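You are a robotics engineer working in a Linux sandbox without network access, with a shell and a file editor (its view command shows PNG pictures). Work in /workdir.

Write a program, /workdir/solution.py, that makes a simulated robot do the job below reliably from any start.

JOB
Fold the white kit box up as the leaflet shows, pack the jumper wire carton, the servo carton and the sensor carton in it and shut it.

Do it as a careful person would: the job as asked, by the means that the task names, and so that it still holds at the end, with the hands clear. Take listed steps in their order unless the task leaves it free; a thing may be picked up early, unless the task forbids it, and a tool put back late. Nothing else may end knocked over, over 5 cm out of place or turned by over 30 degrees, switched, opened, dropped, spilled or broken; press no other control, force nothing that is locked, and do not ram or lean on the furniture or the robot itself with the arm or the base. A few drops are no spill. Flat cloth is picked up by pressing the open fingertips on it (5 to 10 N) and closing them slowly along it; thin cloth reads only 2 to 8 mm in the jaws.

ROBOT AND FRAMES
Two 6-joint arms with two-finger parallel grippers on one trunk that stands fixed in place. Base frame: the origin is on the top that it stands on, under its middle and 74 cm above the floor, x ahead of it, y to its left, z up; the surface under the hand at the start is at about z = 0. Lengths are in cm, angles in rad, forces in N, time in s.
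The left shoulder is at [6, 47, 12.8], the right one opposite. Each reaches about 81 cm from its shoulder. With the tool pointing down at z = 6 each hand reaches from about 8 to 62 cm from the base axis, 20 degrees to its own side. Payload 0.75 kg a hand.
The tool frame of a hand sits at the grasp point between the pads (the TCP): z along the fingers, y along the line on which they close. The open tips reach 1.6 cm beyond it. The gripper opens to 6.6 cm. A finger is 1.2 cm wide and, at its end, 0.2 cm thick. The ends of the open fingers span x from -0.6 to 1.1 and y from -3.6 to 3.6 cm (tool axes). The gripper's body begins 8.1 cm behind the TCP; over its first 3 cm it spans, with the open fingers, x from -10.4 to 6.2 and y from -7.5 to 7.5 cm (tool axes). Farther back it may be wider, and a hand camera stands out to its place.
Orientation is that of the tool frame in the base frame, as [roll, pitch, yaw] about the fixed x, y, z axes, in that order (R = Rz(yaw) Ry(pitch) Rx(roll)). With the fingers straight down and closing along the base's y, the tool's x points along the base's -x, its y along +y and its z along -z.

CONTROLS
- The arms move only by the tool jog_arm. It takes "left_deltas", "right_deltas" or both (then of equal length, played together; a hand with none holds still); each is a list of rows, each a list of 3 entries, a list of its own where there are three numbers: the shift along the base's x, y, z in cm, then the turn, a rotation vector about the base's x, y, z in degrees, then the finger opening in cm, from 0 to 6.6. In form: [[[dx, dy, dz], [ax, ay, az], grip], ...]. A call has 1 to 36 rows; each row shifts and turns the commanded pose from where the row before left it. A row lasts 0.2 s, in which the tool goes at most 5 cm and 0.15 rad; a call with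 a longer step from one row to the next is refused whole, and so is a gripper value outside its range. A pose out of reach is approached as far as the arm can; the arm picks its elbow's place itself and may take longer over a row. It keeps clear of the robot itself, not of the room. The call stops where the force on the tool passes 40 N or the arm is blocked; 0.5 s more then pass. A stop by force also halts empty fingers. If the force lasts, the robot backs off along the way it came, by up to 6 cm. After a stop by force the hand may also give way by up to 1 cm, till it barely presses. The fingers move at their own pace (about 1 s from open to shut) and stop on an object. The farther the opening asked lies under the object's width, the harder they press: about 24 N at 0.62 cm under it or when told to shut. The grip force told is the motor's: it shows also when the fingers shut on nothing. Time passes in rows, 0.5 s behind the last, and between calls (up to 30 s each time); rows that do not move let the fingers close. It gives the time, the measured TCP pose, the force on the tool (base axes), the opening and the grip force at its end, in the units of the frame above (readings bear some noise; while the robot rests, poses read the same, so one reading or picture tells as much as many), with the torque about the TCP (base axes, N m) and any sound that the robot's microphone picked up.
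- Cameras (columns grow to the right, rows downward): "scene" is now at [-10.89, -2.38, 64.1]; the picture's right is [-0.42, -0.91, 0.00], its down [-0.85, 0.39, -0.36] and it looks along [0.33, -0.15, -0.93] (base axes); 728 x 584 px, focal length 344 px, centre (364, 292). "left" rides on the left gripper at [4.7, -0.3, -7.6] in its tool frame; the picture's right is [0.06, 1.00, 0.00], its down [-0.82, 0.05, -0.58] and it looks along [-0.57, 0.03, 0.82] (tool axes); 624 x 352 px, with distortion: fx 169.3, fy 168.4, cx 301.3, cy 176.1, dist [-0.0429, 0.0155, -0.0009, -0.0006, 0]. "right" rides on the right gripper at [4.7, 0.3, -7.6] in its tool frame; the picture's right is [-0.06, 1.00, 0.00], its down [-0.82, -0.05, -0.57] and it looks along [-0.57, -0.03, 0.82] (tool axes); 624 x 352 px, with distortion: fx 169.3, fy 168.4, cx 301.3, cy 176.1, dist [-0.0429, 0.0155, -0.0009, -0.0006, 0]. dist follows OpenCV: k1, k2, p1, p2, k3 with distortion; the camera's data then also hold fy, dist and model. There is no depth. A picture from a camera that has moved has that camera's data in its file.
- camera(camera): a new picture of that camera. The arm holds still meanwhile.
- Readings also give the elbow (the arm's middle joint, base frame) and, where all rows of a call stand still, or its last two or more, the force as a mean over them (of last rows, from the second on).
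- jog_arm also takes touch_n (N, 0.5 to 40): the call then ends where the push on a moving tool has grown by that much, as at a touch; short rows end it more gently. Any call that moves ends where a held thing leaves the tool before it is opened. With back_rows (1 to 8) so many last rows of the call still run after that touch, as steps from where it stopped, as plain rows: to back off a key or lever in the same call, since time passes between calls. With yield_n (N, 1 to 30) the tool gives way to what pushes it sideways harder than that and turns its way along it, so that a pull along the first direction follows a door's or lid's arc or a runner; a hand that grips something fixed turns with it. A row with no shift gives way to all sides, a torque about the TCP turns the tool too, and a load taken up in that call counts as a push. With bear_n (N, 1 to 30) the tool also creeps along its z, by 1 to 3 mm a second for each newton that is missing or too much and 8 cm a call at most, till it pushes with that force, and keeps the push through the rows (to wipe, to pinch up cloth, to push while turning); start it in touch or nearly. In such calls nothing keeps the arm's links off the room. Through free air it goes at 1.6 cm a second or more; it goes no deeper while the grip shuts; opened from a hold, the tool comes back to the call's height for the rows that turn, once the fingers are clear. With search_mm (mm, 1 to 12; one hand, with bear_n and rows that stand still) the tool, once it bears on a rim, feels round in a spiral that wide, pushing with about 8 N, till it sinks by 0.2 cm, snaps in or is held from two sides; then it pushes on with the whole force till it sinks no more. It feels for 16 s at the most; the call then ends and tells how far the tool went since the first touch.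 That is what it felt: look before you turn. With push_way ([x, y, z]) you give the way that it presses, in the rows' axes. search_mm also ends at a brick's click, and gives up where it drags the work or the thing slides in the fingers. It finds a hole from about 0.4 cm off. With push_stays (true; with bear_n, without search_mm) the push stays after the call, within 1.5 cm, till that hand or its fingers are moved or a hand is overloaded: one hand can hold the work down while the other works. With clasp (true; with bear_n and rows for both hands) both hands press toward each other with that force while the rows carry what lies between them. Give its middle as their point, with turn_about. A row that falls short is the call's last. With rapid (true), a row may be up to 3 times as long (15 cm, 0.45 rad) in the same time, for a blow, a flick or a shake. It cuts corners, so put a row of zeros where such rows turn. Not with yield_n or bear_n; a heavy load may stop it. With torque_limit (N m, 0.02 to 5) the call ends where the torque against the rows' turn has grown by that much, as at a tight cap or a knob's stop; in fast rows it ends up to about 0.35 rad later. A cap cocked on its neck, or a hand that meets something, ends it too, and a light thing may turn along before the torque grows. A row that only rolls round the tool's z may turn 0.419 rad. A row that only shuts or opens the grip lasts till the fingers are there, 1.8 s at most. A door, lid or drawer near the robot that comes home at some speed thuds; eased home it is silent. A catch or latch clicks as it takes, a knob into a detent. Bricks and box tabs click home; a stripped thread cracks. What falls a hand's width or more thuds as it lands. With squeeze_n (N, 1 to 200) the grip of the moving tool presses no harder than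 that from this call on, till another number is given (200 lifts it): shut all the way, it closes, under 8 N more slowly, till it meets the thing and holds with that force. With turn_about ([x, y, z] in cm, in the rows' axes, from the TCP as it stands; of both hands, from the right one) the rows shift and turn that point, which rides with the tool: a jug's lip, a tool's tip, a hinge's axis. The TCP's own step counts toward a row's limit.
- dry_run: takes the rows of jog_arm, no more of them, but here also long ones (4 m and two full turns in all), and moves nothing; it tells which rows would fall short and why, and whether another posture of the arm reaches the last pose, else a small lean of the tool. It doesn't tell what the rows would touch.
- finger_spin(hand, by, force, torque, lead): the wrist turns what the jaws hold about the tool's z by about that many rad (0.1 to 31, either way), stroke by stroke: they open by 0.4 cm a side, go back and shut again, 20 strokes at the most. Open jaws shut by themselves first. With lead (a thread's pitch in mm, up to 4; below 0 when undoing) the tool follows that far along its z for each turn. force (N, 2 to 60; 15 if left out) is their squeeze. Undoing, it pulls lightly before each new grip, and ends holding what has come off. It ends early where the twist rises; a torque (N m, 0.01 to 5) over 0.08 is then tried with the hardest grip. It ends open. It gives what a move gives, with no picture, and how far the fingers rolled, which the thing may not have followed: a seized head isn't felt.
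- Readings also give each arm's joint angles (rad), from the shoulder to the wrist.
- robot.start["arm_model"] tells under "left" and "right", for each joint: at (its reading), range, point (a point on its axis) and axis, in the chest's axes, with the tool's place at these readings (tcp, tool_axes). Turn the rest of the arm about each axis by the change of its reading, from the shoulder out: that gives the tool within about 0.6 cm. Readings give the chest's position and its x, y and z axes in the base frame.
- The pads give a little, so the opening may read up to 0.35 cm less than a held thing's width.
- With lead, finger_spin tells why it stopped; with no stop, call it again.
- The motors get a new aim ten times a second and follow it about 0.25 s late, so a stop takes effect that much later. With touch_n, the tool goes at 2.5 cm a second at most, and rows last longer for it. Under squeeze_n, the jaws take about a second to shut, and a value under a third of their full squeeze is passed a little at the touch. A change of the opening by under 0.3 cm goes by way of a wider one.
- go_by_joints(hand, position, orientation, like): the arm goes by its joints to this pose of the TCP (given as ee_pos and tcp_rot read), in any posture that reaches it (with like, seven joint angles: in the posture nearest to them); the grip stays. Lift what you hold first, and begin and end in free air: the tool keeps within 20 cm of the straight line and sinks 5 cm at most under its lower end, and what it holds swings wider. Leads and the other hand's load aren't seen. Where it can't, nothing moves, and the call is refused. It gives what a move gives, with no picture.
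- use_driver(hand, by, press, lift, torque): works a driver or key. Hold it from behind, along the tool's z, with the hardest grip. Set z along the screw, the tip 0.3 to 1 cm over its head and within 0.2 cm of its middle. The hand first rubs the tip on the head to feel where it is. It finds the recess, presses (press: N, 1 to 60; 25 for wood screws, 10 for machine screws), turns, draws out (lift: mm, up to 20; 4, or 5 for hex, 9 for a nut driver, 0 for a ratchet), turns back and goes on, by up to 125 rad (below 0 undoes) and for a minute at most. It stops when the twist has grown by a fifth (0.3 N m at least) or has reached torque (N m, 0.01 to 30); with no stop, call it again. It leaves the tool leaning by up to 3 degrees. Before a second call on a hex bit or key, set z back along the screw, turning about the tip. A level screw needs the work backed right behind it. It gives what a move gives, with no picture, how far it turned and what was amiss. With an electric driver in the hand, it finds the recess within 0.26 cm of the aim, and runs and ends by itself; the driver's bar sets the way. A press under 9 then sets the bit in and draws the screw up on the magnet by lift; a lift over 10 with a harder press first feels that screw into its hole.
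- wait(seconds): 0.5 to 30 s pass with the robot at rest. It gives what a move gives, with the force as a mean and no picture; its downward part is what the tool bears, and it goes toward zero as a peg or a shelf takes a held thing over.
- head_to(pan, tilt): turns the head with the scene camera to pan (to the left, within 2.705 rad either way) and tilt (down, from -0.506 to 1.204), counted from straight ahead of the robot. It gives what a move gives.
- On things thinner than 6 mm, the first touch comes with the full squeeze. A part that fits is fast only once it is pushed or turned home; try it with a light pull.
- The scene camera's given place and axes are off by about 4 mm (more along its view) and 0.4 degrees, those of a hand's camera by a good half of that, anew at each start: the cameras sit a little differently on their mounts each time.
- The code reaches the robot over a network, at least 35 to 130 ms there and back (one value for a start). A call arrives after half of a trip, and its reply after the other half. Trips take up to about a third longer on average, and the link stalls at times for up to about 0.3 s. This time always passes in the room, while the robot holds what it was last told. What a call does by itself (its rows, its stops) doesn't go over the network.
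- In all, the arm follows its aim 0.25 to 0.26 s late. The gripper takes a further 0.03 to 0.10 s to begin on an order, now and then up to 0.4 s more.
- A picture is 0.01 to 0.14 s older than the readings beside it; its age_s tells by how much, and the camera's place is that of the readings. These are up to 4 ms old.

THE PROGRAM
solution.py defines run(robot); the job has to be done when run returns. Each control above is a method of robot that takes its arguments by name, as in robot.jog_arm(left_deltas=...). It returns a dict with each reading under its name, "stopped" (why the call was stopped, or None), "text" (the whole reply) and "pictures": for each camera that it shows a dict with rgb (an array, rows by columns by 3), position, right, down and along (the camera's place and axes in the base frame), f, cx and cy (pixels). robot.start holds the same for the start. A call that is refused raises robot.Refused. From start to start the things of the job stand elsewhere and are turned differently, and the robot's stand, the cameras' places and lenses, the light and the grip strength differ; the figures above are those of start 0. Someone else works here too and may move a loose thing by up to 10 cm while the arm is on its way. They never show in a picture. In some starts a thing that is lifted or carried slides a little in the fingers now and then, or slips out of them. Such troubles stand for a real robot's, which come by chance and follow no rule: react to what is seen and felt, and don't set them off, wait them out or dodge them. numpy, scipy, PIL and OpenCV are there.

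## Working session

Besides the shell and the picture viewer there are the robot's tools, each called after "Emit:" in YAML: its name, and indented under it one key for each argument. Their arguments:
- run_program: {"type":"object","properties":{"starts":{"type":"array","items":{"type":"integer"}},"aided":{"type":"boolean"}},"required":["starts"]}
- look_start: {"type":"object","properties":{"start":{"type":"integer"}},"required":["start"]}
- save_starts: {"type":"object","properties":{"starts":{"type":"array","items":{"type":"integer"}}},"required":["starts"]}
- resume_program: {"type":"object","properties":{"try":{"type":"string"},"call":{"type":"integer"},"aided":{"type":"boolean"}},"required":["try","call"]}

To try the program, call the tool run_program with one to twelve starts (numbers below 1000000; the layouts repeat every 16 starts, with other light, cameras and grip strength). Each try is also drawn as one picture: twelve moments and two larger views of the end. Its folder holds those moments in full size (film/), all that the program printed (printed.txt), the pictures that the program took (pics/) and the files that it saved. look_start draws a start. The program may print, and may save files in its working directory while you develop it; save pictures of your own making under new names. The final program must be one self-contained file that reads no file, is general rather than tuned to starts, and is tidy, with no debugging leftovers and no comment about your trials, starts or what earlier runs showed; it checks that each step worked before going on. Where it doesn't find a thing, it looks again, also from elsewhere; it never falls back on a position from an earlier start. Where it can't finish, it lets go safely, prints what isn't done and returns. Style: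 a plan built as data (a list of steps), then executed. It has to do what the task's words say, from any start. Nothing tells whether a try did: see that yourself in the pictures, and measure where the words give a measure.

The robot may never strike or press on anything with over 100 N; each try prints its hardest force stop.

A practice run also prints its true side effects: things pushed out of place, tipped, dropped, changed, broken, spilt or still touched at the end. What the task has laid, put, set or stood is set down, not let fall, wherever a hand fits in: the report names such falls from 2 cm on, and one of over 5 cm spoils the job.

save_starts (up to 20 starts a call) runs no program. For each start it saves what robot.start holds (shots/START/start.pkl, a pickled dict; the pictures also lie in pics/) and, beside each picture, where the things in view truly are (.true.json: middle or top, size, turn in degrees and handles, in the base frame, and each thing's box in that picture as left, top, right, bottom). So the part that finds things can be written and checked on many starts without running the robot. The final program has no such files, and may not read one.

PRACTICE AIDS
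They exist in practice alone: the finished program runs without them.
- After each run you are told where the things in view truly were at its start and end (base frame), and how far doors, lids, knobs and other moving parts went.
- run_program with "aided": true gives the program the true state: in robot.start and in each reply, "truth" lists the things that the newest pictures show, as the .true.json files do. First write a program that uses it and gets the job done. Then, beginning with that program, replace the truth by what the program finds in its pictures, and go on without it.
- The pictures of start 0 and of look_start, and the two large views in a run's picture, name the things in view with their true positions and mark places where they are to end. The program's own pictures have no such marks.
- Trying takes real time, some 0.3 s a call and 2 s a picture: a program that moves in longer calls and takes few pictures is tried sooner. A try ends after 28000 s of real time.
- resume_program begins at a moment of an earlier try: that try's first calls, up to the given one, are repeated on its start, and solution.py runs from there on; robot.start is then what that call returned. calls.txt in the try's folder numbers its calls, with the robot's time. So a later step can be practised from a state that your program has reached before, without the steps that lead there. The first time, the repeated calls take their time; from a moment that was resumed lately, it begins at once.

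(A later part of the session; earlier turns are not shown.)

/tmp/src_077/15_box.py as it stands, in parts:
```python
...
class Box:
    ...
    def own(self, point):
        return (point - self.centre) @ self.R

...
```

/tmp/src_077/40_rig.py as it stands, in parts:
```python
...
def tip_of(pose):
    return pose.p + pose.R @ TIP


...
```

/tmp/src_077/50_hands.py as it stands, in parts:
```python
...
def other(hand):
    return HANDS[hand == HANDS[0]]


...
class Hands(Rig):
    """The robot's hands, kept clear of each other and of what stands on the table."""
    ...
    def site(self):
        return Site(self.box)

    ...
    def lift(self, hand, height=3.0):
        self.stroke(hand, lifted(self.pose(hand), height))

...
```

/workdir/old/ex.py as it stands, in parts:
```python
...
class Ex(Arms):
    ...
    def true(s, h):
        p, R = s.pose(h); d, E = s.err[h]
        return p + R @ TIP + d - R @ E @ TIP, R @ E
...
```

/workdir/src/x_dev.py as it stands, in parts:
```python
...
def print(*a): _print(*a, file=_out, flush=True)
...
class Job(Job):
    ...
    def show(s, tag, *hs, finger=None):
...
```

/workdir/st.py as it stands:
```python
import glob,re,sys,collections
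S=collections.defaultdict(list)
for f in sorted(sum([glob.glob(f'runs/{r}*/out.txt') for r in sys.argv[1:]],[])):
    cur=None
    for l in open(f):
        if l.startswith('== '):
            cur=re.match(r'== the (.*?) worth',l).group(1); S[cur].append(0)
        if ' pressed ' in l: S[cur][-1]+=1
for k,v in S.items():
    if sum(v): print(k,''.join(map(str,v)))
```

```bash
cd /workdir && cat src/x_dev.py; grep -H "Trouble" runs/07[4-8]_*/out.txt | sed -E 's/\(the readings.*//; s/runs\///; s/\/out.txt//; s/a move was stopped \(stopped in//; s/the force on the tool passed its limit//' | cut -c1-150; python3 st.py 077 078
```

```text
# ================= DEV ONLY
import pickle, copy, os, traceback, time as _time
np.set_printoptions(precision=2, suppress=True, linewidth=200)
_out = open("out.txt", "w")
_print = print
def print(*a): _print(*a, file=_out, flush=True)
TN={'front wall':'front','wall top':'top','inner wall':'inner','back wall':'back','lid flap':'flap','right lid wing':'right wing','left lid wing':'left wing'}
SHORT={'front':'F','top':'T','inner':'I','back':'B','lid':'L','flap':'P','right side':'Sr','left side':'Sl','right front ear':'fr','left front ear':'fl','right back ear':'br','left back ear':'bl','right wing':'Wr','left wing':'Wl'}
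MAXT = 11
UNTIL = None
_Room = Room.__init__
def _room(s, table, heights): s.given = (table, heights.astype(np.float16)); _Room(s, table, heights)
Room.__init__ = _room
class Job(Job):
    def __init__(s, robot):
        s.robot = robot; s.log = []; s.hist = []; s.true = {}; s.things = {}; s.tilt = 0; s.calls = 0; s.shown = {}; s.fresh = set()
        t = robot.start["time_s"]; s.resumed = t > 1; globals()["A"] = s
        if s.resumed:
            import glob
            H = min((h for f in glob.glob("/workdir/states/*.pkl") for h in pickle.load(open(f, "rb"))),
                    key=lambda h: abs(h[0] - t) * 0.01 + np.abs(h[2] - np.r_[robot.start["left_ee_pos"], robot.start["right_ee_pos"]]).sum() + h[3] * -1e-13)
            s.hist = [H]; print("resumed", H[0], t); s.restore(H[1]); s.reply = robot.start
        else:
            super().__init__(robot)
        s.note(robot.start)
    def begin(s):
        if not s.resumed: super().begin(); s.mark(); s.show("begun")
    def dump(s):
        d = {k: v for k, v in s.__dict__.items() if k not in ("robot", "log", "hist", "reply", "arms", "belief", "room", "resumed")}
        d["arms"] = {h: {**a.__dict__, "aim": tuple(a.aim)} for h, a in s.arms.items()}; d["belief"] = s.belief.__dict__
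        def plain(v):
            if isinstance(v, tuple) and hasattr(v, "_fields"): return ("NT", type(v).__name__, [plain(x) for x in v])
            if isinstance(v, dict): return {k: plain(x) for k, x in v.items()}
            if isinstance(v, list): return [plain(x) for x in v]
            return v
        return {**copy.deepcopy(plain(d)), "room": s.room.given}
    def restore(s, d):
        def rich(v):
            if isinstance(v, tuple) and len(v) == 3 and isinstance(v[0], str) and v[0] == "NT": return globals()[v[1]](*[rich(x) for x in v[2]])
            if isinstance(v, dict): return {k: rich(x) for k, x in v.items()}
            if isinstance(v, list): return [rich(x) for x in v]
            return v
        d = rich(copy.deepcopy(d)); s.arms = {}; table, heights = d.pop("room"); s.room = Room(table, heights.astype(float))
        for h, a in d.pop("arms").items():
            s.arms[h] = Arm.__new__(Arm); s.arms[h].__dict__.update(a); s.arms[h].aim = Pose(*a["aim"])
        s.belief = Belief.__new__(Belief); s.belief.__dict__.update(d.pop("belief")); s.__dict__.update(d)
        s.mishaps = defaultdict(list, s.mishaps); s.shunned = Counter(s.shunned); s.troubles = 0
    def mark(s): s.hist.append((s.reply["time_s"], s.dump(), np.r_[s.reply["left_ee_pos"], s.reply["right_ee_pos"]], _time.time()))
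    def locate(s, *a): super().locate(*a); s.mark()
    def note(s, r):
        for t in r.get("truth", []):
            k = t["name"].replace("white kit box ", ""); k = TN.get(k, k)
            if k == "white kit box": s.true.update(x=t["centre"][0], y=t["centre"][1], yaw=t["yaw"]); s.tilt = t["tilt"]
            elif k in FOLDS: s.true[k] = t["now"]
            else: s.things[k] = t
    def call(s, control, **a):
        s.calls += 1; r = super().call(control, **a); s.note(r)
        extra = [l for l in r.get("text", "").split("\n") if l and not l.startswith(("time_s", "left_", "right_", "chest", "head", "left joints", "right joints", "stops so far", "truth"))]
        if extra and control != "camera": print("   !", r.get("time_s"), [e[:110] for e in extra])
        if control == "camera":
            cam = a["camera"]; pic = dict(r["pictures"][cam]); pic["rgb"] = cv2.imencode(".jpg", pic["rgb"], [cv2.IMWRITE_JPEG_QUALITY, 97, cv2.IMWRITE_JPEG_SAMPLING_FACTOR, cv2.IMWRITE_JPEG_SAMPLING_FACTOR_444])[1]
            s.log.append(dict(cam=cam, n=s.calls, pic=pic, r={k: v for k, v in s.reply.items() if k not in ("pictures", "truth", "text")}, true=dict(s.true), things=dict(s.things), x=s.belief.x.copy(), P=s.belief.P.astype(np.float32), mounts=s.belief.mounts))
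        return r
    def say(s, *a): print(*a)
    def errs(s):
        B = s.belief; e = {k: (B.x[B.KEYS.index(k)] - v + 180) % 360 - 180 for k, v in s.true.items()}
        if not e: return "(%.1f,%.1f,%.0f)" % tuple(B.x[:3])
        return "err(%.2f,%.2f,%.1f) " % tuple(e.get(k, 0) for k in ("x", "y", "yaw")) + " ".join(f"{SHORT[k]}{v:+.0f}" for k, v in e.items() if k in FOLDS and abs(v) > 3)
    def sighted(s, S, votes):
        L = s.log[-1]; L.update(x1=s.belief.x.copy(), uv=S.uv.astype(np.float32), good=S.good)
        print(f"   look#{s.calls} {L['cam'][0]} {sum(S.found.values())}/{sum(S.shown.values())} bad={(votes[S.view.cover(s.box)] < 0).sum() / (1 + np.abs(votes[S.view.cover(s.box)]).sum()):.2f} d={(L['x1'] - L['x'])[:3].round(1)}", s.errs())
    troubles = 0
    def show(s, tag, *hs, finger=None):
        if tag == "trouble":
            s.troubles += 1
            if s.troubles > MAXT: s.show("last trouble", *hs); raise RuntimeError("enough")
        txt = ""; b = s.site; T = s.true; old = s.shown
        for h in hs:
            txt += f" |{h[0]} {s.fingertip(h, finger).round(2)} F={(s.arms[h].force @ b.R).round().astype(int)} g={s.arms[h].gap:.2f}"
        print(f"#{s.calls} {s.reply['time_s']:.0f}s {tag} ({T.get('x')},{T.get('y')},{T.get('yaw')},t{s.tilt})", " ".join(f"{SHORT[k]}={v:.0f}" for k, v in T.items() if k in FOLDS and abs(v - old.get(k, 0)) > 1.5), txt)
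        s.shown = {k: (v if abs(v - old.get(k, 0)) > 1.5 else old.get(k, 0)) for k, v in T.items()}
    def rooms(s, tag, h, poses):
        o = other(h); print("   room", tag, "hands %.1f room %.1f spare %.2f low %.1f" % (min(between_hands({h: p, o: s.pose(o)}) for p in poses), s.room.for_hand(h, poses)[0], min(spare(joints(h, p.p, p.R)) for p in poses), min(gripper(p).points[:, 2].min() for p in poses)), "tip", tip_of(poses[-1]))
_attempt = attempt
def attempt(job, steps):
    if UNTIL and UNTIL in str(steps[0]): raise RuntimeError("until")
    _attempt(job, steps)
_run = run
def run(robot):
    try: _run(robot)
    except Exception: print("\n".join(l for l in traceback.format_exc().split("\n") if "~~" not in l and "^^" not in l)[-900:])
    A.show("END"); print(A.true)
    pickle.dump(A.log, open("log.pkl", "wb")); pickle.dump(A.hist, open("state.pkl", "wb"))
074_start49:Trouble with the flap: the right hand has no room for its work.
074_start49:Trouble with the flap: the right hand has no room for its work.
074_start49:Trouble with the flap: the right hand has no room for its work.
074_start49:Trouble with the flap: the right hand has no room for its work.
074_start49:Trouble with the flap: its edge can't be caught.
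074_start50:Trouble with the flap: the left hand has no room for its work.
074_start51:Trouble with the front wall:  row 3 (right hand):  at 40 N 
074_start51:Trouble with the servo carton: the servo carton isn't where it was.
074_start51:Trouble with the servo carton: the right hand has no room where it has to go.
074_start51:Trouble with the flap: the left hand has no room for its work.
074_start52:Trouble with the flap: the right hand has no room for its work.
074_start52:Trouble with the flap: the right hand has no room for its work.
074_start53:Trouble with the near side: the box isn't where it was.
074_start53:Trouble with the near side:  row 8 (left hand):  at 40 N 
074_start53:Trouble with the near side: the box isn't where it was.
074_start53:Trouble with the near side: the box isn't where it was.
074_start53:Trouble with the near side: the box isn't where it was.
074_start53:Trouble with the near side: the box isn't where it was.
074_start53:Trouble with the near side: the box isn't where it was.
074_start53:    raise Trouble("the box isn't where it was")
074_start53:<run_path>.Trouble: the box isn't where it was
074_start54:Trouble with the flap: the left hand has no room for its work.
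074_start56:Trouble with the far side: the box isn't where it was.
074_start56:Trouble with the far side: the box isn't where it was.
074_start56:Trouble with the far side: the box isn't where it was.
074_start56:Trouble with the far side: the box isn't where it was.
074_start56:Trouble with the far side: the box isn't where it was.
074_start56:Trouble with the far side: the box isn't where it was.
074_start56:Trouble with the far side: the box isn't where it was.
074_start56:    raise Trouble("the box isn't where it was")
074_start56:<run_path>.Trouble: the box isn't where it was
074_start57:Trouble with the front wall:  row 3 (right hand):  at 40 N 
074_start57:Trouble with the near wing: its edge can't be caught.
074_start57:Trouble with the near wing: its edge can't be caught.
074_start58:Trouble with the far side: its edge can't be caught.
074_start58:Trouble with the sensor carton: the sensor carton isn't where it was.
074_start58:Trouble with the flap: the right hand has no room for its work.
074_start60:Trouble with the inner wall:  row 6 (left hand):  at 45 N 
074_start60:Trouble with the inner wall:  row 7 (left hand):  at 44 N 
074_start60:Trouble with the inner wall:  row 7 (left hand):  at 40 N 
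074_start60:Trouble with the inner wall:  row 2 (left hand):  at 43 N 
074_start60:Trouble with the inner wall:  row 6 (left hand):  at 41 N 
074_start60:Trouble with the inner wall:  row 7 (left hand):  at 40 N 
074_start61:Trouble with the front wall:  row 4 (right hand):  at 40 N 
074_start61:Trouble with the flap: the left hand has no room for its work.
074_start63:Trouble with the far side: its edge can't be caught.
074_start63:Trouble with the far side: the left hand has no free way.
074_start63:Trouble with the near wing: its edge can't be caught.
074_start63:Trouble with the flap: the left hand has no room for its work.
074_start63:Trouble with the flap: the left hand has no room for its work.
077_start73:Trouble with the far front ear: the jumper wire carton isn't where it was.
077_start73:Trouble with the far front ear:  row 3 (right hand):  at 40 N 
077_start73:Trouble with the far front ear:  row 8 (left hand):  at 40 N 
077_start73:Trouble with the near front ear: the fingers have missed the card.
077_start73:Trouble with the near front ear: the fingers have missed the card.
077_start73:Trouble with the sensor carton: the sensor carton isn't where it was.
077_start73:Trouble with the sensor carton: the sensor carton isn't where it was.
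077_start73:    raise Trouble(f"the {name} isn't where it was")
077_start73:<run_path>.Trouble: the sensor carton isn't where it was
077_start75:Trouble with the flap:  row 14 (right hand):  at 44 N 
077_start77:Trouble with the servo carton: the servo carton isn't where it was.
077_start79:Trouble with the far side:  row 2 (left hand):  at 49 N 
077_start79:Trouble with the far side:  row 5 (left hand):  at 40 N 
077_start79:Trouble with the far side:  row 3 (left hand):  at 40 N 
077_start79:Trouble with the far side:  row 5 (left hand):  at 40 N 
077_start79:Trouble with the far side:  row 3 (left hand):  at 40 N 
078_start111:Trouble with the far side:  row 3 (left hand):  at 40 N 
078_start111:Trouble with the far side: the right hand can't reach where it has to go.
078_start80:Trouble with the far side:  row 9 (left hand):  at 40 N 
078_start80:Trouble with the far side:  row 7 (left hand):  at 40 N 
078_start80:Trouble with the flap:  row 16 (left hand):  at 53 N 
078_start86:Trouble with the flap:  row 14 (left hand):  at 50 N 
078_start88:Trouble with the flap:  row 15 (left hand):  at 46 N 
078_start88:Trouble with the lid: the box has slid from under the hand.
078_start88:Trouble with the lid: the box has slid from under the hand.
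078_start88:Trouble with the lid: the box has slid from under the hand.
078_start88:Trouble with the lid: the box has slid from under the hand.
078_start88:Trouble with the lid: the box has slid from under the hand.
078_start89:Trouble with the lid: the box has slid from under the hand.
078_start90:Trouble with the flap:  row 3 (right hand):  at 40 N 
far side 111111221121111122112111
near side 21142112002121111112211121
front wall 111111111111111111111111
near wing 12221212121121221221123
far wing 11111111111111112211113
flap 2111111112111110113111110111
```

```bash
cd /workdir && for r in 078_start80 078_start86 078_start88 077_start75 078_start90; do echo "=== $r"; awk '/^== the flap/{p=1} /^== the lid/{p=0} p' runs/$r/out.txt | grep -v "^plan\|leads\|find\|others" | cut -c1-190 | head -16; done
```

```text
=== 078_start80
== the flap worth=2.4 hinge=[ 4.   30.04  0.15] yaw=180 lean=26 hand=left
   look#393 r 61/120 bad=0.04 d=[-0.  -0.1  0.3] err(0.00,-0.16,0.5) 
   look#399 l 41/111 bad=0.01 d=[ 0.   0.2 -0.4] err(0.00,0.03,0.1) 
   touch [-0.03  0.58 -0.19]
#401 1071s pressed (17.8,-4.7,3.0,t0)   |l [ 3.84 34.2  -0.04] F=[-5 22  9] g=6.60 |r [ 3.73 22.59  0.5 ] F=[ 0 -7 19] g=0.04
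   ! 1079.9 ['stopped in row 16 (left hand): the force on the tool passed its limit at 53 N (the readings are from after the']
Trouble with the flap: a move was stopped (stopped in row 16 (left hand): the force on the tool passed its limit at 53 N (the readings are from after the stop); the commanded pose is now the
#405 1080s trouble (17.8,-6.0,3.0,t0) P=27  |l [ 4.09 29.69  4.25] F=[ 3 -3  3] g=4.74 |r [ 3.97 22.49  0.54] F=[-3 -5  2] g=0.04
   look#414 s 465/479 bad=0.05 d=[ 0.1 -1.4 -0.4] err(0.08,-0.05,-0.3) P-6
#414 1096s located (17.8,-6.0,3.0,t0)  
   look#416 r 55/111 bad=0.05 d=[-0.  0.  0.] err(0.07,-0.03,-0.3) P-6
#417 1104s pinched (17.8,-6.0,3.0,t0)   |r [ 0.03 -8.26  2.74] F=[0 3 9] g=0.88
#418 1106s carried (17.7,-9.8,3.0,t0)   |r [ -0.18 -12.06   2.79] F=[ 4 14  0] g=0.88
   look#421 s 475/485 bad=0.05 d=[-0.   0.   0.1] err(0.13,-0.01,-0.2) P-6
#421 1111s located (17.7,-10.0,3.0,t0)  
== the flap worth=2.5 hinge=[ 0.   30.04  0.15] yaw=180 lean=26 hand=left
=== 078_start86
== the flap worth=2.5 hinge=[ 0.   30.04  0.15] yaw=180 lean=26 hand=left
   look#362 r 35/128 bad=0.02 d=[-0.  -0.   0.2] err(0.20,-0.05,0.3) T+3 I-3 Wr-3
   look#369 l 58/135 bad=0.01 d=[ 0.   0.2 -0. ] err(0.22,0.02,0.3) T+3 I-3 Wr-3
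   touch [ 0.04  0.65 -0.15]
#371 974s pressed (23.2,-6.5,-2.0,t0)   |l [-0.11 34.2  -0.  ] F=[-5 20  9] g=6.62 |r [-0.05 22.57  0.66] F=[ 0 -8 24] g=0.00
   ! 981.6 ['stopped in row 14 (left hand): the force on the tool passed its limit at 50 N (the readings are from after the']
Trouble with the flap: a move was stopped (stopped in row 14 (left hand): the force on the tool passed its limit at 50 N (the readings are from after the stop); the commanded pose is now the
#375 982s trouble (23.2,-6.8,-2.0,t0) P=18  |l [ 0.13 31.37  3.67] F=[ 4 -4  1] g=4.20 |r [ 0.11 22.51  0.7 ] F=[ 0 -2  2] g=0.00
   look#384 s 437/470 bad=0.05 d=[-0.1 -0.4 -0.7] err(0.13,-0.03,-0.3) T+3 I-3 P-17 Wr-3
#384 997s located (23.2,-6.8,-2.0,t0)  
== the flap worth=2.5 hinge=[ 0.   30.04  0.15] yaw=180 lean=26 hand=left
   look#386 r 31/127 bad=0.02 d=[0.  0.1 0.2] err(0.15,0.06,-0.1) T+3 I-3 P-17 Wr-3
   look#392 l 48/135 bad=0.01 d=[ 0.   0.  -0.1] err(0.17,0.08,-0.2) T+3 I-3 P-17 Wr-3
   touch [-0.11  0.66 -0.13]
#394 1013s pressed (23.2,-6.8,-2.0,t0)   |l [-0.46 33.83  0.01] F=[-5 13  5] g=6.60 |r [-0.2  22.54  0.65] F=[ -2 -14  21] g=0.00
   look#399 l 42/261 bad=0.03 d=[ 0.1 -0.1  0.1] err(0.26,0.01,-0.1) T+3 I-3 Wr-3
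=== 078_start88
== the flap worth=2.4 hinge=[ 4.   30.04  0.15] yaw=180 lean=26 hand=left
   look#399 r 46/123 bad=0.04 d=[-0.   0.1 -0. ] err(-0.07,-0.20,-0.5) 
   look#405 l 40/110 bad=0.01 d=[ 0.1  0.2 -0.1] err(0.07,-0.04,-0.5) 
   touch [-0.08  0.63 -0.11]
#407 1086s pressed (18.3,-3.6,2.0,t0)   |l [ 3.78 34.24  0.02] F=[-8 26 13] g=6.62 |r [ 3.76 22.5   0.66] F=[ 0 -4 20] g=0.00
   ! 1094.9 ['stopped in row 15 (left hand): the force on the tool passed its limit at 46 N (the readings are from after the']
Trouble with the flap: a move was stopped (stopped in row 15 (left hand): the force on the tool passed its limit at 46 N (the readings are from after the stop); the commanded pose is now the
#411 1095s trouble (18.2,-4.7,1.0,t0) P=18  |l [ 4.24 30.46  3.81] F=[ 3 -4  2] g=4.28 |r [ 3.96 22.4   0.72] F=[-2 -7  1] g=0.00
   look#420 s 450/470 bad=0.04 d=[-0.2 -1.3 -0.6] err(-0.04,-0.18,-0.1) 
#420 1110s located (18.2,-4.7,1.0,t0)  
   look#422 r 62/114 bad=0.07 d=[-0.  -0.  -0.1] err(-0.07,-0.22,-0.2) 
#423 1118s pinched (18.2,-4.7,1.0,t0)   |r [-0.04 -8.29  2.66] F=[ 2  3 10] g=0.85
#424 1119s carried (18.3,-8.6,2.0,t0)   |r [  0.01 -12.24   2.65] F=[ 5 12  1] g=0.85
   look#427 s 477/488 bad=0.04 d=[ 0.  -0.   0.1] err(-0.11,-0.21,-0.0) 
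#427 1124s located (18.3,-8.7,1.0,t0)  
== the flap worth=2.5 hinge=[ 0.   30.04  0.15] yaw=180 lean=26 hand=left
=== 077_start75
== the flap worth=2.5 hinge=[ 0.   30.04  0.15] yaw=180 lean=26 hand=right
   look#404 l 40/125 bad=0.01 d=[0. 0. 0.] err(0.09,0.02,0.3) T+3
   look#410 r 47/132 bad=0.00 d=[-0.1 -0.1  0. ] err(0.02,0.06,0.4) T+3
   touch [-0.    0.59 -0.17]
#412 1135s pressed (21.3,6.3,179.0,t0)   |r [-0.18 34.2  -0.04] F=[-4 20 11] g=6.61 |l [-0.03 22.58  0.63] F=[ 0 -7 19] g=0.01
   ! 1143.9 ['stopped in row 14 (right hand): the force on the tool passed its limit at 44 N (the readings are from after th']
Trouble with the flap: a move was stopped (stopped in row 14 (right hand): the force on the tool passed its limit at 44 N (the readings are from after the stop); the commanded pose is now th
#416 1144s trouble (21.3,6.8,180.0,t0) P=11  |l [ 0.09 22.5   0.7 ] F=[-1 -1  0] g=0.01 |r [ 0.02 31.36  3.33] F=[ 4 -4  0] g=3.85
   look#425 s 324/466 bad=0.05 d=[0.  0.5 0.3] err(0.07,0.04,-0.4) P-11
#425 1160s located (21.3,6.8,180.0,t0)  
== the flap worth=2.5 hinge=[ 0.   30.04  0.15] yaw=180 lean=26 hand=right
   look#427 l 17/125 bad=0.01 d=[0. 0. 0.] err(0.07,0.06,-0.3) P-11
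   strayed? 0.40 0.40
   look#434 r 46/134 bad=0.01 d=[ 0.1 -0.1  0. ] err(0.14,-0.04,-0.3) P-11
   touch [ 0.06  0.71 -0.15]
#436 1177s pressed (21.3,6.8,180.0,t0)   |r [-0.09 34.05 -0.04] F=[-3 17  8] g=6.61 |l [-0.12 22.61  0.65] F=[ -2 -11  20] g=0.01
=== 078_start90
== the flap worth=2.4 hinge=[ 4.   30.04  0.15] yaw=180 lean=26 hand=right
   look#367 l 54/125 bad=0.04 d=[ 0.  -0.1 -0.1] err(0.75,0.08,-0.2) 
   look#374 r 41/117 bad=0.01 d=[ 0.  -0.1  0.1] err(0.79,0.05,-0.1) 
   touch [-0.04  0.62 -0.14]
   ! 1012.5 ['stopped in row 3 (right hand): the force on the tool passed its limit at 40 N (the readings are from after the']
Trouble with the flap: a move was stopped (stopped in row 3 (right hand): the force on the tool passed its limit at 40 N (the readings are from after the stop); the commanded pose is now the
#376 1012s trouble (17.5,1.4,178.0,t0)   |l [ 3.89 22.56  0.73] F=[2 5 3] g=0.00 |r [ 3.92 30.95  0.4 ] F=[ 1 -9  2] g=6.55
   look#385 s 296/452 bad=0.06 d=[-0.   0.1 -0.1] err(0.76,0.14,-0.2) 
#385 1028s located (17.5,1.4,178.0,t0)  
   look#387 l 54/114 bad=0.07 d=[0.  0.  0.1] err(0.80,0.16,-0.1) 
#388 1035s pinched (17.5,1.4,178.0,t0)   |l [-0.05 -8.4   2.66] F=[2 0 7] g=0.84
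#389 1036s carried (19.3,3.2,-176.0,t0)   |l [  0.83 -10.15   2.67] F=[ 4 14  3] g=0.84
   look#392 s 354/452 bad=0.07 d=[-0.1 -0.2 -0.7] err(0.82,0.16,0.1) 
#392 1042s located (19.3,3.2,-176.0,t0)  
== the flap worth=2.5 hinge=[ 0.   30.04  0.15] yaw=180 lean=26 hand=right
   look#394 l 43/127 bad=0.01 d=[ 0.   0.1 -0.2] err(0.82,0.22,-0.1) 
```

```bash
cd /workdir && for f in runs/07[78]_*/out.txt; do echo -n "$(echo $f | cut -c6-16) "; awk '/^== the flap/{p=1} /^== the lid/{p=0} p' $f | grep -E "^== |scooped|trouble|over" | sed -E 's/^== the flap worth=[0-9.]+ /[/; s/#[0-9]+ [0-9]+s //; s/\([-0-9.,]+,t[0-9.]+\)//; s/\|[lr] \[[^]]*\]//g; s/g=[0-9.]+//g; s/hinge=\[ *([-0-9.]+)[^]]*\]/u\1/; s/hand=//; s/  +/ /g' | tr '\n' ' ' | cut -c1-230; echo; done
```

```text
077_start64 [u0. yaw=180 lean=26 left scooped  scooped P=98  over -0.8 P=120 F=[-4 9 3]  over 1.5 P=122 F=[-4 6 2]  

077_start65 [u4. yaw=180 lean=26 right scooped P=96  over 0.3 P=121 F=[-5 10 4]  

077_start67 [u0. yaw=180 lean=26 left scooped P=98  over 0.2 P=122 F=[-6 10 4]  

077_start69 [u4. yaw=180 lean=26 right scooped P=95  over 0.6 P=122 F=[-4 11 4]  

077_start71 [u4. yaw=180 lean=26 left scooped P=97  over -1.2 P=120 F=[-8 9 2]  over 1.2 P=122 F=[-6 10 2]  

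077_start72 [u4. yaw=180 lean=26 left scooped P=97  over -0.1 P=124 F=[-6 11 3]  over 1.2 F=[-5 11 2]  

077_start73 
077_start75 [u0. yaw=180 lean=26 right trouble P=11 F=[-1 -1 0] F=[ 4 -4 0]  [u0. yaw=180 lean=26 right scooped P=97  over -1.0 P=120 F=[-5 10 3]  over 0.8 F=[-4 11 3]  

077_start76 [u0. yaw=180 lean=26 right scooped P=97  over -1.4 P=120 F=[-6 11 3]  over 1.4 P=123 F=[-5 10 3]  

077_start77 [u4. yaw=180 lean=26 left scooped P=2  scooped P=94  over -2.8 P=119 F=[-1 13 1]  over 1.1 P=122 F=[-3 8 4]  

077_start78 [u0. yaw=180 lean=26 right scooped P=94  over 0.3 P=122 F=[-5 10 2]  

077_start79 [u0. yaw=360 lean=26 left scooped P=94  over -2.1 P=119 F=[-2 16 0]  over 0.7 P=122 F=[0 9 3]  

078_start10 [u0. yaw=180 lean=26 left scooped P=94  over -0.8 P=119 F=[ 1 14 3]  over 0.9 P=121 F=[ 1 13 3]  

078_start11 [u0. yaw=180 lean=26 left scooped P=96  over 0.7 P=122 F=[-1 17 0]  

078_start80 [u4. yaw=180 lean=26 left trouble P=27 F=[ 3 -3 3] F=[-3 -5 2]  [u0. yaw=180 lean=26 left scooped P=98  over -0.6 P=121 F=[-2 12 3]  over 0.2 F=[-3 11 1]  

078_start82 [u0. yaw=180 lean=26 left scooped P=97 I=99  over 0.1 P=122 F=[-4 12 4]  

078_start83 [u0. yaw=180 lean=26 left scooped P=95  over -1.1 P=120 F=[-4 11 4]  over 1.3 P=123 F=[-3 8 4]  

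078_start84 [u4. yaw=180 lean=26 right scooped  scooped P=5  scooped P=95  over -2.5 P=118 F=[-6 12 2]  over -1.7 F=[-6 12 2]  over 0.9 P=122 F=[-4 9 4]  

078_start86 [u0. yaw=180 lean=26 left trouble P=18 F=[ 4 -4 1] F=[ 0 -2 2]  [u0. yaw=180 lean=26 left scooped P=95  over -3.8 P=118 F=[-6 12 1]  over -1.2 P=121 F=[-7 10 3]  over 0.5 P=122 F=[-4 10 3]  

078_start88 [u4. yaw=180 lean=26 left trouble P=18 F=[ 3 -4 2] F=[-2 -7 1]  [u0. yaw=180 lean=26 left scooped P=96  over 0.2 P=122 F=[-3 12 3]  

078_start89 [u0. yaw=180 lean=26 left scooped P=97  over -0.3 P=120 F=[ 0 13 3]  over 2.3 P=123 F=[-1 13 3]  

078_start90 [u4. yaw=180 lean=26 right trouble F=[2 5 3] F=[ 1 -9 2]  [u0. yaw=180 lean=26 right scooped P=96  over -1.5 P=120 F=[-7 10 2]  over 0.5 P=122 F=[-8 10 2]  

078_start93 [u0. yaw=180 lean=26 left scooped P=96  over -0.7 P=122 F=[-6 12 3]  over 2.5 P=125 F=[-4 9 4]  

078_start95 [u0. yaw=360 lean=26 left scooped P=96  over 0.1 P=121 F=[-2 15 2]  
```

```bash
cd /workdir && for r in 078_start80 078_start86 078_start88 077_start75 078_start90; do echo -n "$r "; awk '/located/{l=$1" "$2} /^== the flap/{print l; exit}' runs/$r/out.txt; done; ls states | head -20; ls exp | tr '\n' ' '; cat sub.py; cat src/55_place.py
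```

```text
078_start80 #391 1053s
078_start86 #360 957s
078_start88 #397 1070s
077_start75 #402 1119s
078_start90 #365 996s
074_60.pkl
d1.py e1.py e10.py e11.py e12.py e13.py e14.py e15.py e16.py e17.py e18.py e19.py e2.py e20.py e21.py e22.py e23.py e24.py e3.py e4.py e5.py e6.py e7.py e8.py e9.py s1.py s2.py import glob
def sub(f,a,b,n=1):
    f=glob.glob(f'/workdir/src/{f}*')[0]; s=open(f).read(); assert s.count(a)==n,(f,a,s.count(a)); open(f,'w').write(s.replace(a,b))

# ---------------------------------------------------------------- where to put the box for a step

AMPLE = 2.5  # more room than this is of no use
CRAMPED = 1500  # the cost of a place at which a step can't be done


class Way:
    """One way to do a part of a step: each hand's telling poses, what it is worth at best, and its settings."""

    def __init__(self, poses, worth=AMPLE, **settings):
        self.poses, self.worth = poses, worth
        self.__dict__.update(settings)


def rooms_of(ways, room, shifts):
    """The room that each way leaves, for each shift of the box."""
    known = {}
    for way in ways:
        for hand, poses in way.poses.items():
            if id(poses) not in known:
                known[id(poses)] = room.for_hand(hand, poses, shifts)
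    return np.array([np.min([known[id(poses)] for poses in way.poses.values()], 0).clip(max=AMPLE) + way.worth - AMPLE
                     for way in ways])


class Need:
    """The room that a step takes at the box."""

    def __init__(self, step, job):
        site = job.site
        self.step, self.box, self.parts = step, site.box, step.parts(job)
        self.points = thinned(np.vstack([panel_points(site.box.folded(folds)) for folds in [{}] + step.shapes(site)]))
        self.bulky = step.bulk(site) and site.box.folded(step.bulk(site))
        self.spoilt = [place - self.box.place for place in job.mishaps[str(step)]]

    def mishaps(self, shifts):
        """How often the step has failed near each shift of the box."""
        return sum(np.linalg.norm((shifts.moves - move) / (3.5, 3.5, 10), axis=1) < 1 for move in self.spoilt)

    def room(self, room, shifts=STAY):
        """The least room that is left at each shift. The card needs less of it than the hands."""
        card = room.for_box(self.box, self.points, shifts)
        return np.min([np.maximum(card, 0.7 + 0.5 * card)] + [rooms_of(ways, room, shifts).max(0) for ways in self.parts], 0)

    def ways(self, room, shifts=STAY):
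        """The best way for each part, at one place."""
        return [ways[np.argmax(rooms_of(ways, room, shifts))] for ways in self.parts]

    def ground(self, ways=None):
        """The points near the table that the box and the hands pass."""
        poses = [pose for way in ways or [ways[0] for ways in self.parts] for poses in way.poses.values() for pose in poses]
        points = np.vstack([self.points] + [gripper(pose).points for pose in poses])
        return points[points[:, 2] < 3.5]


def gaps(points, shifts, name, lying):
    """How far a carton lies from the points, for each shift of them."""
    length, width, _ = CARTONS[name].size
    spine = lying.p + np.outer((-0.5, 0, 0.5), turn(Z, lying.yaw) @ X) * (length - width + 1)
    return spatial.cKDTree(points[:, :2]).query(shifts.undone(spine)[..., :2])[0].min(1) - width / 2 - 0.5


def crowding(points, shifts, cartons):
    """How many cartons lie among the points, for each shift of them."""
    return sum(gaps(points, shifts, *carton) < 1.5 for carton in cartons.items())


class Places:
    """The places to which the box can be taken, as a grid round where it is, with the cheapest route to each."""

    def __init__(self, site, room, cartons, dislike, squeeze):
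        self.site, self.room, self.cartons, box = site, room, cartons, site.box
        here = vec(*box.centre[:2], (box.yaw + 90) % 180 - 90)
        axes = [step * np.arange(min(0, math.ceil((low - at) / step)), max(0, (high - at) // step) + 1)
                for at, (low, high, step) in zip(here, ((0, 38, 2), (-28, 28, 2), (-45, 45, 7)))]
        grid = np.stack(np.meshgrid(*axes, indexing="ij"), -1)
        self.shifts = Shifts(box.centre, grid)
        self.here = np.argmin(np.abs(self.shifts.moves).sum(1))
        # The box is best square to the robot, and where its walls won't shut the trunk in.
        u, v, _ = site.own(self.shifts.undone(np.zeros((1, 3)))[:, 0]).T
        self.round_trunk = (abs(u) < 12) & (v > -25) & (v < 12)
        self.astray = 0.6 * np.abs(self.shifts.moves[:, 2] + here[2]) + CRAMPED * self.round_trunk
        self.points, self.carriers, self.shape = thinned(panel_points(box)), carriers(site), grid.shape[:3]
        self.link(np.arange(len(u)).reshape(self.shape), dislike, squeeze)

    def link(self, index, dislike, squeeze):
        """Finds the routes in a graph with a layer for each way to hold the box, and a first one for none.
        On them the card may be pressed aside by the squeeze."""
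        free = self.room.for_box(self.site.box, self.points, self.shifts)
        toll = 1 + 12 * np.maximum(0, 2 - free) + 3 * crowding(self.points, self.shifts, self.cartons)
        toll += 30 * (free < min(0.5, free[self.here] - 0.2))
        passable, count, edges = free > min(-squeeze, free[self.here] - 0.2), index.size, []
        padded = np.pad(index, 1, constant_values=-1)
        for layer, (way, room) in enumerate(zip(self.carriers, rooms_of(self.carriers, self.room, self.shifts)), 1):
            held = np.append(passable & (room > 0.9 - squeeze / 4), False)
            nodes = np.flatnonzero(held)
            edges += [(nodes, nodes + layer * count, np.full(len(nodes), way.cost + dislike(way))),
                      (nodes + layer * count, nodes, np.ones(len(nodes)))]
            for step in itertools.product((-1, 0, 1), repeat=3):
                if any(step) and (way.turns or not step[2]):
                    ends = np.roll(padded, step, (0, 1, 2))[1:-1, 1:-1, 1:-1].ravel()[nodes]
                    a, b = nodes[held[ends]], ends[held[ends]]
                    edges.append((a + layer * count, b + layer * count, 2 * norm(step) * (toll[b] + AMPLE - room[b])))
        a, b, cost = (np.concatenate(column) for column in zip(*edges))
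        graph = sparse.csr_matrix((cost, (a, b)), shape=(count * (len(self.carriers) + 1),) * 2)
        cost, self.before = sparse.csgraph.dijkstra(graph, indices=self.here, return_predecessors=True)
        self.cost = cost[:count]

    def pockets(self, box):
        """The places from which a box of that shape can't get out to the widest free stretch."""
        if not box:
            return np.zeros(len(self.cost), bool)
        free = self.room.for_box(box, thinned(panel_points(box)), self.shifts) > 0.5
        free &= ~self.round_trunk
        labels = ndimage.label(free.reshape(self.shape), np.ones((3, 3, 3)))[0].ravel()
        return labels != np.argmax(np.bincount(labels, free))

    def best(self, needs):
        """The cheapest pair of a step's need and a place for it, as cost, need and place's number."""
        order, best = np.argsort(self.cost)[:np.isfinite(self.cost).sum()], (np.inf,)
        pockets = {need: self.pockets(need.bulky) for need in needs}
        for batch in np.split(order, range(1, len(order), 400)):
            shifts = Shifts(self.site.box.centre, self.shifts.moves[batch])
            for need in needs:
                if self.cost[batch[0]] < best[0]:
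                    room = need.room(self.room, shifts)
                    cost = (self.cost[batch] + 20 * (AMPLE - room) + 150 * np.maximum(0, 1.2 - room)
                            + CRAMPED * (room < 0.3) + CRAMPED / 2 * pockets[need][batch]
                            + self.astray[batch] + 25 * crowding(need.ground(), shifts, self.cartons)
                            + 25 * need.mishaps(shifts))
                    best = min(best, (cost.min(), need, batch[np.argmin(cost)]), key=lambda option: option[0])
        return best

    def route(self, place):
        """The legs to a place: each a way to hold the box and the moves that it passes."""
        nodes, count = [place], len(self.cost)
        while nodes[0] != self.here:
            nodes.insert(0, self.before[nodes[0]])
        return [(self.carriers[layer - 1], self.shifts.moves[np.array(list(run)) % count])
                for layer, run in itertools.groupby(nodes, lambda node: node // count) if layer]


def pressing(site, hand, u, v, lean=32, lean_u=0):
    """The pose in which a hand's shut fingertips rest on flat card, as it leans toward its own end of the box."""
    end = site.end(hand)
    axes = slant(90 * end, lean_u, lean * end)
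    return site.pose(vec(u, v, 2 * HALF + sole(axes)), axes)


def carriers(site):
    """The ways to take hold of the box: to pinch a wall that stands, or to press on the card and drag it."""
    def pinch(hand, point, yaw):
        return Way({hand: [site.pose(point, slant(yaw), 3.0)]}, name=(hand, *point, yaw), turns=True, pinched=True, cost=20)

    def drag(spots, cost):
        poses = {hand: [pressing(site, hand, *spot)] for hand, spot in spots.items()}
        return Way(poses, name=tuple(spots.items()), turns=len(spots) > 1, pinched=False, cost=cost)

    ways = [drag({site.back: (0, 18, 16)}, 45)] if site.box.lid_angle < 5 else []
    if site.fold("front") > 80:
        return ways + [pinch(site.front, vec(0, -8.3, 2.8), yaw) for yaw in (0, 180)]
    for s, hand in itertools.product((1, -1), HANDS):
        if site.fold("side", s) > 70:
            ways += [pinch(hand, vec(9.15 * s, 0, 3), yaw) for yaw in (90, -90)]
    return ways + [drag({site.back: (2, 4, 16)}, 35), drag({site.front: (2, 3, 25)}, 35),
                   drag({site.back: (2, 22, 20), site.front: (2, -5, 32)}, 35),
                   drag({site.back: (2, 20, 20), site.front: (4, -17, 32)}, 40)]
```

```bash
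cd /workdir && for s in 80 86 88 90; do cp runs/078_start$s/state.pkl states/078_$s.pkl; done; cp runs/077_start75/state.pkl states/077_75.pkl
cat > exp/f1.py <<'EOF'

UNTIL = "lid"; MAXT = 0
_stroke = Hands.stroke
def stroke(s, hand, *path, **k):
    if len(path) > 12 and not k:
        s.show("ajar", hand, other(hand), finger=Y)
        for i in range(0, len(path), 2):
            _stroke(s, hand, *path[i:i+2])
            print("   want", s.site.own(tip_of(path[i:i+2][-1]) + 1.5 * path[0].R[:, 1] * np.sign(path[0].R[:, 1] @ s.site.R @ Y)).round(2), {k: s.true[k] for k in ("back", "lid", "flap")})
            s.show(f"row {i}", hand, other(hand), finger=Y)
    else: _stroke(s, hand, *path, **k)
Hands.stroke = stroke
EOF
./mk f1
```

```text
(no output)
```

Emit:
resume_program:
  try: "078_start86"
  call: 360
  aided: true

```text
start 86: the program ran to its end; ended at 985 s after 19 calls; force stops 1, the hardest at 40 N; side effects: pack box lid is still touched; picture: runs/080_start86/film.png
truly, at the start (base frame, cm): white kit box middle [25.4, 4.9, 0.2], turned -19.0 degrees; jumper wire carton middle [-0.2, -17.0, 0.9], turned -109.0 degrees; white kit box inside top [25.5, 5.1, 0.3], turned -19.0 degrees; servo carton middle [24.9, -26.6, 1.0], turned 128.0 degrees; sensor carton middle [34.3, -16.8, 1.0], turned 23.0 degrees; label printer power button middle [48.1, -40.2, 8.3], slid to -0.0 (shut 0.0, open 0.2); white kit box right side middle [36.4, 1.0, 0.2], turned to -0.0 degrees (shut 90.0, open 0.0); white kit box front wall middle [21.7, -5.7, 0.2], turned to 0.0 degrees (shut 90.0, open 0.0); white kit box right front ear middle [32.7, -9.6, 0.2], turned to -0.0 degrees (shut 90.0, open 0.0); white kit box wall top middle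 [20.7, -8.4, 0.2], turned to 0.0 degrees (shut 90.0, open 0.0); white kit box back wall middle [29.1, 15.5, 0.2], turned to -0.0 degrees (shut 90.0, open 0.0); white kit box inner wall middle [19.8, -11.1, 0.2], turned to 0.0 degrees (shut 90.0, open 0.0); white kit box right back ear middle [40.1, 11.6, 0.2], turned to 0.0 degrees (shut 90.0, open 0.0); white kit box left side middle [14.3, 8.8, 0.2], turned to 0.0 degrees (shut 90.0, open 0.0); white kit box left front ear middle [10.6, -1.8, 0.2], turned to 0.0 degrees (shut 90.0, open 0.0); label printer middle [56.9, -37.0, 6.5], turned -92.0 degrees
truly, at the end (base frame, cm): white kit box middle [23.2, -6.7, 0.2], turned -2.0 degrees; jumper wire carton middle [19.8, -5.8, 1.2], turned 88.0 degrees; white kit box inside top [23.2, -6.5, 0.3], turned -2.0 degrees; servo carton middle [26.6, -2.7, 1.3], turned 89.0 degrees; sensor carton middle [26.1, -10.1, 1.3], turned -92.0 degrees; white kit box lid middle [23.9, 15.3, 0.2], turned to 0.0 degrees (shut 90.0, open 0.0); white kit box lid flap middle [24.2, 25.4, 0.6], turned to 12.4 degrees (shut 90.0, open 0.0); white kit box left lid wing middle [15.5, 15.8, 2.1], turned to 100.3 degrees (shut 90.0, open 0.0); white kit box right lid wing middle [32.2, 15.3, 2.1], turned to 101.5 degrees (shut 90.0, open 0.0); white kit box back wall middle [23.5, 4.6, 0.2], turned to -0.0 degrees (shut 90.0, open 0.0); white kit box left back ear middle [17.2, 1.9, 2.7], turned to 89.6 degrees (shut 90.0, open 0.0); white kit box right back ear middle [29.7, 1.5, 2.7], turned to 90.0 degrees (shut 90.0, open 0.0); white kit box left side middle [14.1, -6.4, 2.7], turned to 90.0 degrees (shut 90.0, open 0.0); white kit box inner wall middle [23.0, -14.6, 2.8], turned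 to 98.1 degrees (shut 90.0, open 0.0); white kit box wall top middle [23.0, -15.0, 5.3], turned to 80.9 degrees (shut 90.0, open 0.0); white kit box front wall middle [22.9, -15.3, 2.7], turned to 89.5 degrees (shut 90.0, open 0.0)
truly, parts that move: label printer power button slides from 0 (shut) to 2 (open) mm: -0 at the start, -0 to -0 on the way, -0 at the end; white kit box right side turns from 90 (shut) to 0 (open) degrees: -0 at the start, -0 to 160.6 on the way, 90.1 at the end; white kit box front wall turns from 90 (shut) to 0 (open) degrees: 0 at the start, -0.1 to 90.5 on the way, 89.5 at the end; white kit box right front ear turns from 90 (shut) to 0 (open) degrees: -0 at the start, -77.5 to 149.9 on the way, 89.6 at the end; white kit box wall top turns from 90 (shut) to 0 (open) degrees: 0 at the start, 0 to 96.9 on the way, 80.9 at the end; white kit box back wall turns from 90 (shut) to 0 (open) degrees: -0 at the start, -1.5 to 0.2 on the way, -0 at the end; white kit box inner wall turns from 90 (shut) to 0 (open) degrees: 0 at the start, 0 to 110.3 on the way, 98.1 at the end; white kit box right back ear turns from 90 (shut) to 0 (open) degrees: 0 at the start, -77.4 to 151.3 on the way, 90 at the end
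```

```bash
cd /workdir; cut -c1-200 runs/080_start86/out.txt | head -40
```

```text
resumed 956.6 956.7
plan the flap sq 0.4 cost 1 room 2.5 move [0. 0. 0.] legs []
== the flap worth=2.5 hinge=[ 0.   30.04  0.15] yaw=180 lean=26 hand=left
   look#362 r 35/128 bad=0.01 d=[ 0.  -0.   0.2] err(0.20,-0.05,0.3) T+3 I-3 Wr-3
   look#369 l 58/135 bad=0.01 d=[ 0.   0.2 -0. ] err(0.21,0.11,0.3) T+3 I-3 Wr-3
   touch [ 0.02  0.62 -0.17]
#371 974s pressed (23.2,-6.6,-2.0,t0)   |l [-0.15 34.17 -0.01] F=[-7 18  6] g=6.59 |r [-0.1  22.54  0.67] F=[ -2 -10  24] g=0.01
#374 979s ajar (23.2,-6.6,-1.0,t0) P=4  |l [-0.13 35.13  1.91] F=[ 0 -1  6] g=2.96 |r [-0.1  22.54  0.67] F=[-2 -9 23] g=0.01
   want [-0.08 33.36  0.28] {'back': -0.1, 'lid': 0.1, 'flap': 1.1}
#375 980s row 0 (23.2,-6.6,-2.0,t0) P=1  |l [-0.24 34.25  0.09] F=[-13  27  13] g=3.18 |r [-0.1  22.55  0.66] F=[-1 -7 25] g=0.01
   want [-0.08 33.19  1.19] {'back': -0.1, 'lid': 0.0, 'flap': 7.1}
#376 982s row 2 (23.2,-6.6,-2.0,t0) P=7  |l [-0.23 34.19  0.52] F=[ -1  17 -11] g=3.20 |r [-0.1  22.54  0.66] F=[ -1 -10  24] g=0.01
   want [-0.08 32.78  2.02] {'back': -0.1, 'lid': 0.0, 'flap': 23.2}
#377 983s row 4 (23.2,-6.6,-2.0,t0) P=23  |l [-0.23 33.92  1.7 ] F=[-1 21 -6] g=3.22 |r [-0.1  22.54  0.66] F=[-2 -9 25] g=0.01
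   want [-0.08 32.16  2.7 ] {'back': -0.1, 'lid': 0.0, 'flap': 33.8}
#378 984s row 6 (23.2,-6.6,-2.0,t0) P=34  |l [-0.23 33.51  2.41] F=[-6 28  2] g=3.24 |r [-0.09 22.51  0.65] F=[ -1 -10  26] g=0.01
   ! 985.5 ['stopped in row 3 (left hand): the force on the tool passed its limit at 40 N (the readings are from after the ']
Trouble with the flap: a move was stopped (stopped in row 3 (left hand): the force on the tool passed its limit at 40 N (the readings are from after the stop); the commanded pose is now the measured o
#379 986s last trouble (23.2,-6.7,-2.0,t0) P=12  |l [-0.04 31.75  3.2 ] F=[ 4 -3 -1] g=3.94 |r [-0.03 22.47  0.69] F=[-1 -4  2] g=0.01
tion.py", line 1017, in move
    cut = self.jog(**moving, **options)
  File "solution.py", line 1037, in jog
    raise Trouble(f"a move was stopped ({stopped})")
<run_path>.Trouble: a move was stopped (stopped in row 3 (left hand): the force on the tool passed its limit at 40 N (the readings are from after the stop); the commanded pose is now the measured one)

During handling of the above exception, another exception occurred:

Traceback (most recent call last):
  File "solution.py", line 2359, in run
    try: _run(robot)
  File "solution.py", line 2263, in run
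    attempt(job, undone(job)[0])
  File "solution.py", line 2356, in attempt
    _attempt(job, steps)
  File "solution.py", line 2251, in attempt
    job.show("trouble", *HANDS)  # DEV
  File "solution.py", line 2345, in show
    if s.troubles > MAXT: s.show("last trouble", *hs); raise RuntimeError("enough")
RuntimeError: enough
```

```bash
cd /workdir
sed -n 95,183p src/30_room.py; head -40 runs/078_start111/out.txt | grep -v "look#\|find" | cut -c1-200
```

```text
    for name, (R, t) in box.frames.items():
        if box.corners(name)[:, 2].max() > 1:
            outline = np.array(PANELS[name].outline)
            out.append(solid(t, R, [[(*outline.min(0), -HALF), (*outline.max(0), HALF)]]))
    return out


def panel_points(box, step=2.0):
    """Points spread over all panels."""
    clouds = []
    for name in NAMES:
        outline = np.array(PANELS[name].outline, np.float32)
        grid = itertools.product(*[np.arange(low, high, step) for low, high in zip(outline.min(0), outline.max(0))])
        inner = [(x, y, 0) for x, y in grid if cv2.pointPolygonTest(outline, (float(x), float(y)), True) > 0.8]
        clouds += [box.corners(name), box.on(name, np.vstack([RIM_AT[RIM_PANEL == NAMES.index(name)][::5], *inner]))]
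    return np.vstack(clouds)


class Shifts:
    """Many ways to move something over the table: turns about a centre, each with a shift."""

    def __init__(self, centre, moves):
        self.moves = np.reshape(moves, (-1, 3))
        self.R = Rotation.from_rotvec(self.moves[:, 2:] * DEG * Z).as_matrix()
        self.t = centre + self.moves * (1, 1, 0) - self.R @ centre

    def of(self, points, which=slice(None)):
        return points @ self.R[which].transpose(0, 2, 1) + self.t[which, None]

    def undone(self, points):
        return (points - self.t[:, None]) @ self.R


STAY = Shifts(np.zeros(3), np.zeros(3))


class Room:
    """How far each place lies from what must not be touched, and from the table's edge."""

    def __init__(self, table, heights):
        self.table, self.floor = depth(table), -depth(heights > 0)
        space = GROUND[::2, ::2, None] + np.outer(np.arange(48), Z)
        self.space = ndimage.distance_transform_edt(space[..., 2] >= heights[::2, ::2, None]) - 0.5
        for middle, radius in TRUNK:
            self.space = np.minimum(self.space, np.linalg.norm(space - middle, axis=3) - radius)
        for hand in HANDS:
            across = np.linalg.norm((space - shoulder(hand))[..., :2], axis=3)
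            for radius, height in SHOULDER:
                self.space = np.minimum(self.space, np.maximum(across - radius, space[..., 2] - height))

    @staticmethod
    def read(field, points):
        where = (points - CORNER)[..., :field.ndim] / (CELL if field.ndim == 2 else 1)
        return ndimage.map_coordinates(field, np.moveaxis(where, -1, 0), order=1, mode="nearest")

    def for_hand(self, hand, poses, shifts=STAY):
        """The least room round the hand on its way through the poses, for each shift. A joint near its end, or one
        that has to go the long way round, counts as want of room."""
        least = np.full(len(shifts.t), 99.0)
        arms = [posture(hand, shifts.R @ pose.p + shifts.t, shifts.R @ pose.R) for pose in poses]
        for (q, _, _), (before, _, _) in zip(arms, arms[:1] + arms):
            least = np.min([least, 1 + 20 * spare(q), 4 * q[:, 2] - 1.7, 20 * (math.pi - np.abs(q - before).max(1))], 0)
        for pose, (_, elbow, wrist) in zip(poses, arms):
            alive, points = least > 0, gripper(pose).points
            rooms = [least[alive], self.read(self.space, shifts.of(points, alive)).min(1, initial=99),
                     self.read(self.space, np.linspace(wrist[alive], elbow[alive], 8)).min(0) - ARM]
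            if points[:, 2].min() < 0.5:
                rooms.append(self.read(self.table, shifts.of(points[points[:, 2] < 0.5], alive)).min(1))
            least[alive] = np.min(rooms, 0)
        return least

    def for_box(self, box, points, shifts=STAY):
        """The least room round the points of a box, for each shift; it has to rest on the table too."""
        low = points[:, 2] < 1
        rests = [(box.corners("floor"), 2.5), (box.at([(0, 22, 0)]), -1)]
        return np.min([self.read(self.floor, shifts.of(points[low])).min(1),
                       self.read(self.space, shifts.of(points[~low])).min(1, initial=99),
                       *(self.read(self.table, shifts.of(at)).min(1) + grace for at, grace in rests)], 0)

    def evidence(self, view):
        """For each pixel that has the bare table behind it, 1 if it shows card and -1 if it shows the table."""
        ground = view.ground(np.stack(np.meshgrid(*map(np.arange, view.size)), -1))
        bare = (self.read(self.table, ground) > 0.7) & (self.read(self.floor, ground) > 1)
        return view.card_or_wood(view.smooth) * (bare & (np.linalg.norm(ground - view.p, axis=2) < 3 * view.p[2] + 5))


def carton_solid(name, lying):
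    size = CARTONS[name].size
    return solid(lying.p, turn(Z, lying.yaw), [[-size / 2 * (1, 1, 0), size / 2 * (1, 1, 2)]])
#19 38s begun (1.4,18.8,-9.0,t0)  
plan the far side sq 0.4 cost 401 room 1.6 move [ 12. -22.  28.] legs [8, 5]
   aside jumper wire carton right 180 0 Lying(p=array([ 31., -45.,   0.]), yaw=np.float64(63.41157150268555))
   near Lying(p=array([ 17.33, -18.88,   0.  ]), yaw=63.531219482421875) [16.9, -19.2, 0.9] 63.0
#22 51s gripped (1.4,18.8,-9.0,t0)   |r [ 21.38 -35.3    0.54] F=[ 0 -1  7] g=3.99
#25 57s down (1.4,18.8,-9.0,t0)   |r [ 38.89 -58.69   1.08] F=[-4 -2 32] g=3.99
   others [0.42, 0.42]
#28 64s located (1.4,18.8,-9.0,t0)  
plan the far side sq 0.4 cost 346 room 1.6 move [ 12. -22.  28.] legs [7, 6]
   aside servo carton right 0 0 Lying(p=array([ 40., -48.,   0.]), yaw=np.float64(26.361295700073242))
   near Lying(p=array([  4.02, -12.37,   0.  ]), yaw=115.19755554199219) [3.8, -12.8, 1.0] -64.0
#31 75s gripped (1.4,18.8,-9.0,t0)   |r [  7.19 -30.94   0.6 ] F=[ 1 -4  4] g=3.81
#34 84s down (1.4,18.8,-9.0,t0)   |r [ 48.17 -60.31   0.72] F=[ 0  1 14] g=3.81
   others [0.42, 0.42]
#37 93s located (1.4,18.8,-9.0,t0)  
plan the far side sq 0.4 cost 265 room 1.6 move [ 12. -22.  28.] legs [7, 6]
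   aside sensor carton right 180 0 Lying(p=array([ 22., -36.,   0.]), yaw=np.float64(67.4013671875))
   near Lying(p=array([18.38,  0.13,  0.  ]), yaw=66.36658477783203) [18.1, -0.1, 1.0] -112.0
#40 105s gripped (1.4,18.8,-9.0,t0)   |r [ 19.44 -16.14   0.49] F=[ 0 10 11] g=4.17
#43 112s down (1.4,18.8,-9.0,t0)   |r [ 28.5  -51.34   0.74] F=[-1 -3 23] g=4.17
   others [0.42, 0.42]
#46 119s located (1.4,18.8,-9.0,t0)  
plan the far side sq 0.4 cost 160 room 2.5 move [  8. -28.  35.] legs [10, 6]
   strayed? 0.27 0.27
#53 137s carried (6.5,1.8,-9.0,t0)   |l [ 10.42 -12.61   0.31] F=[-8 12 10] g=0.00
```

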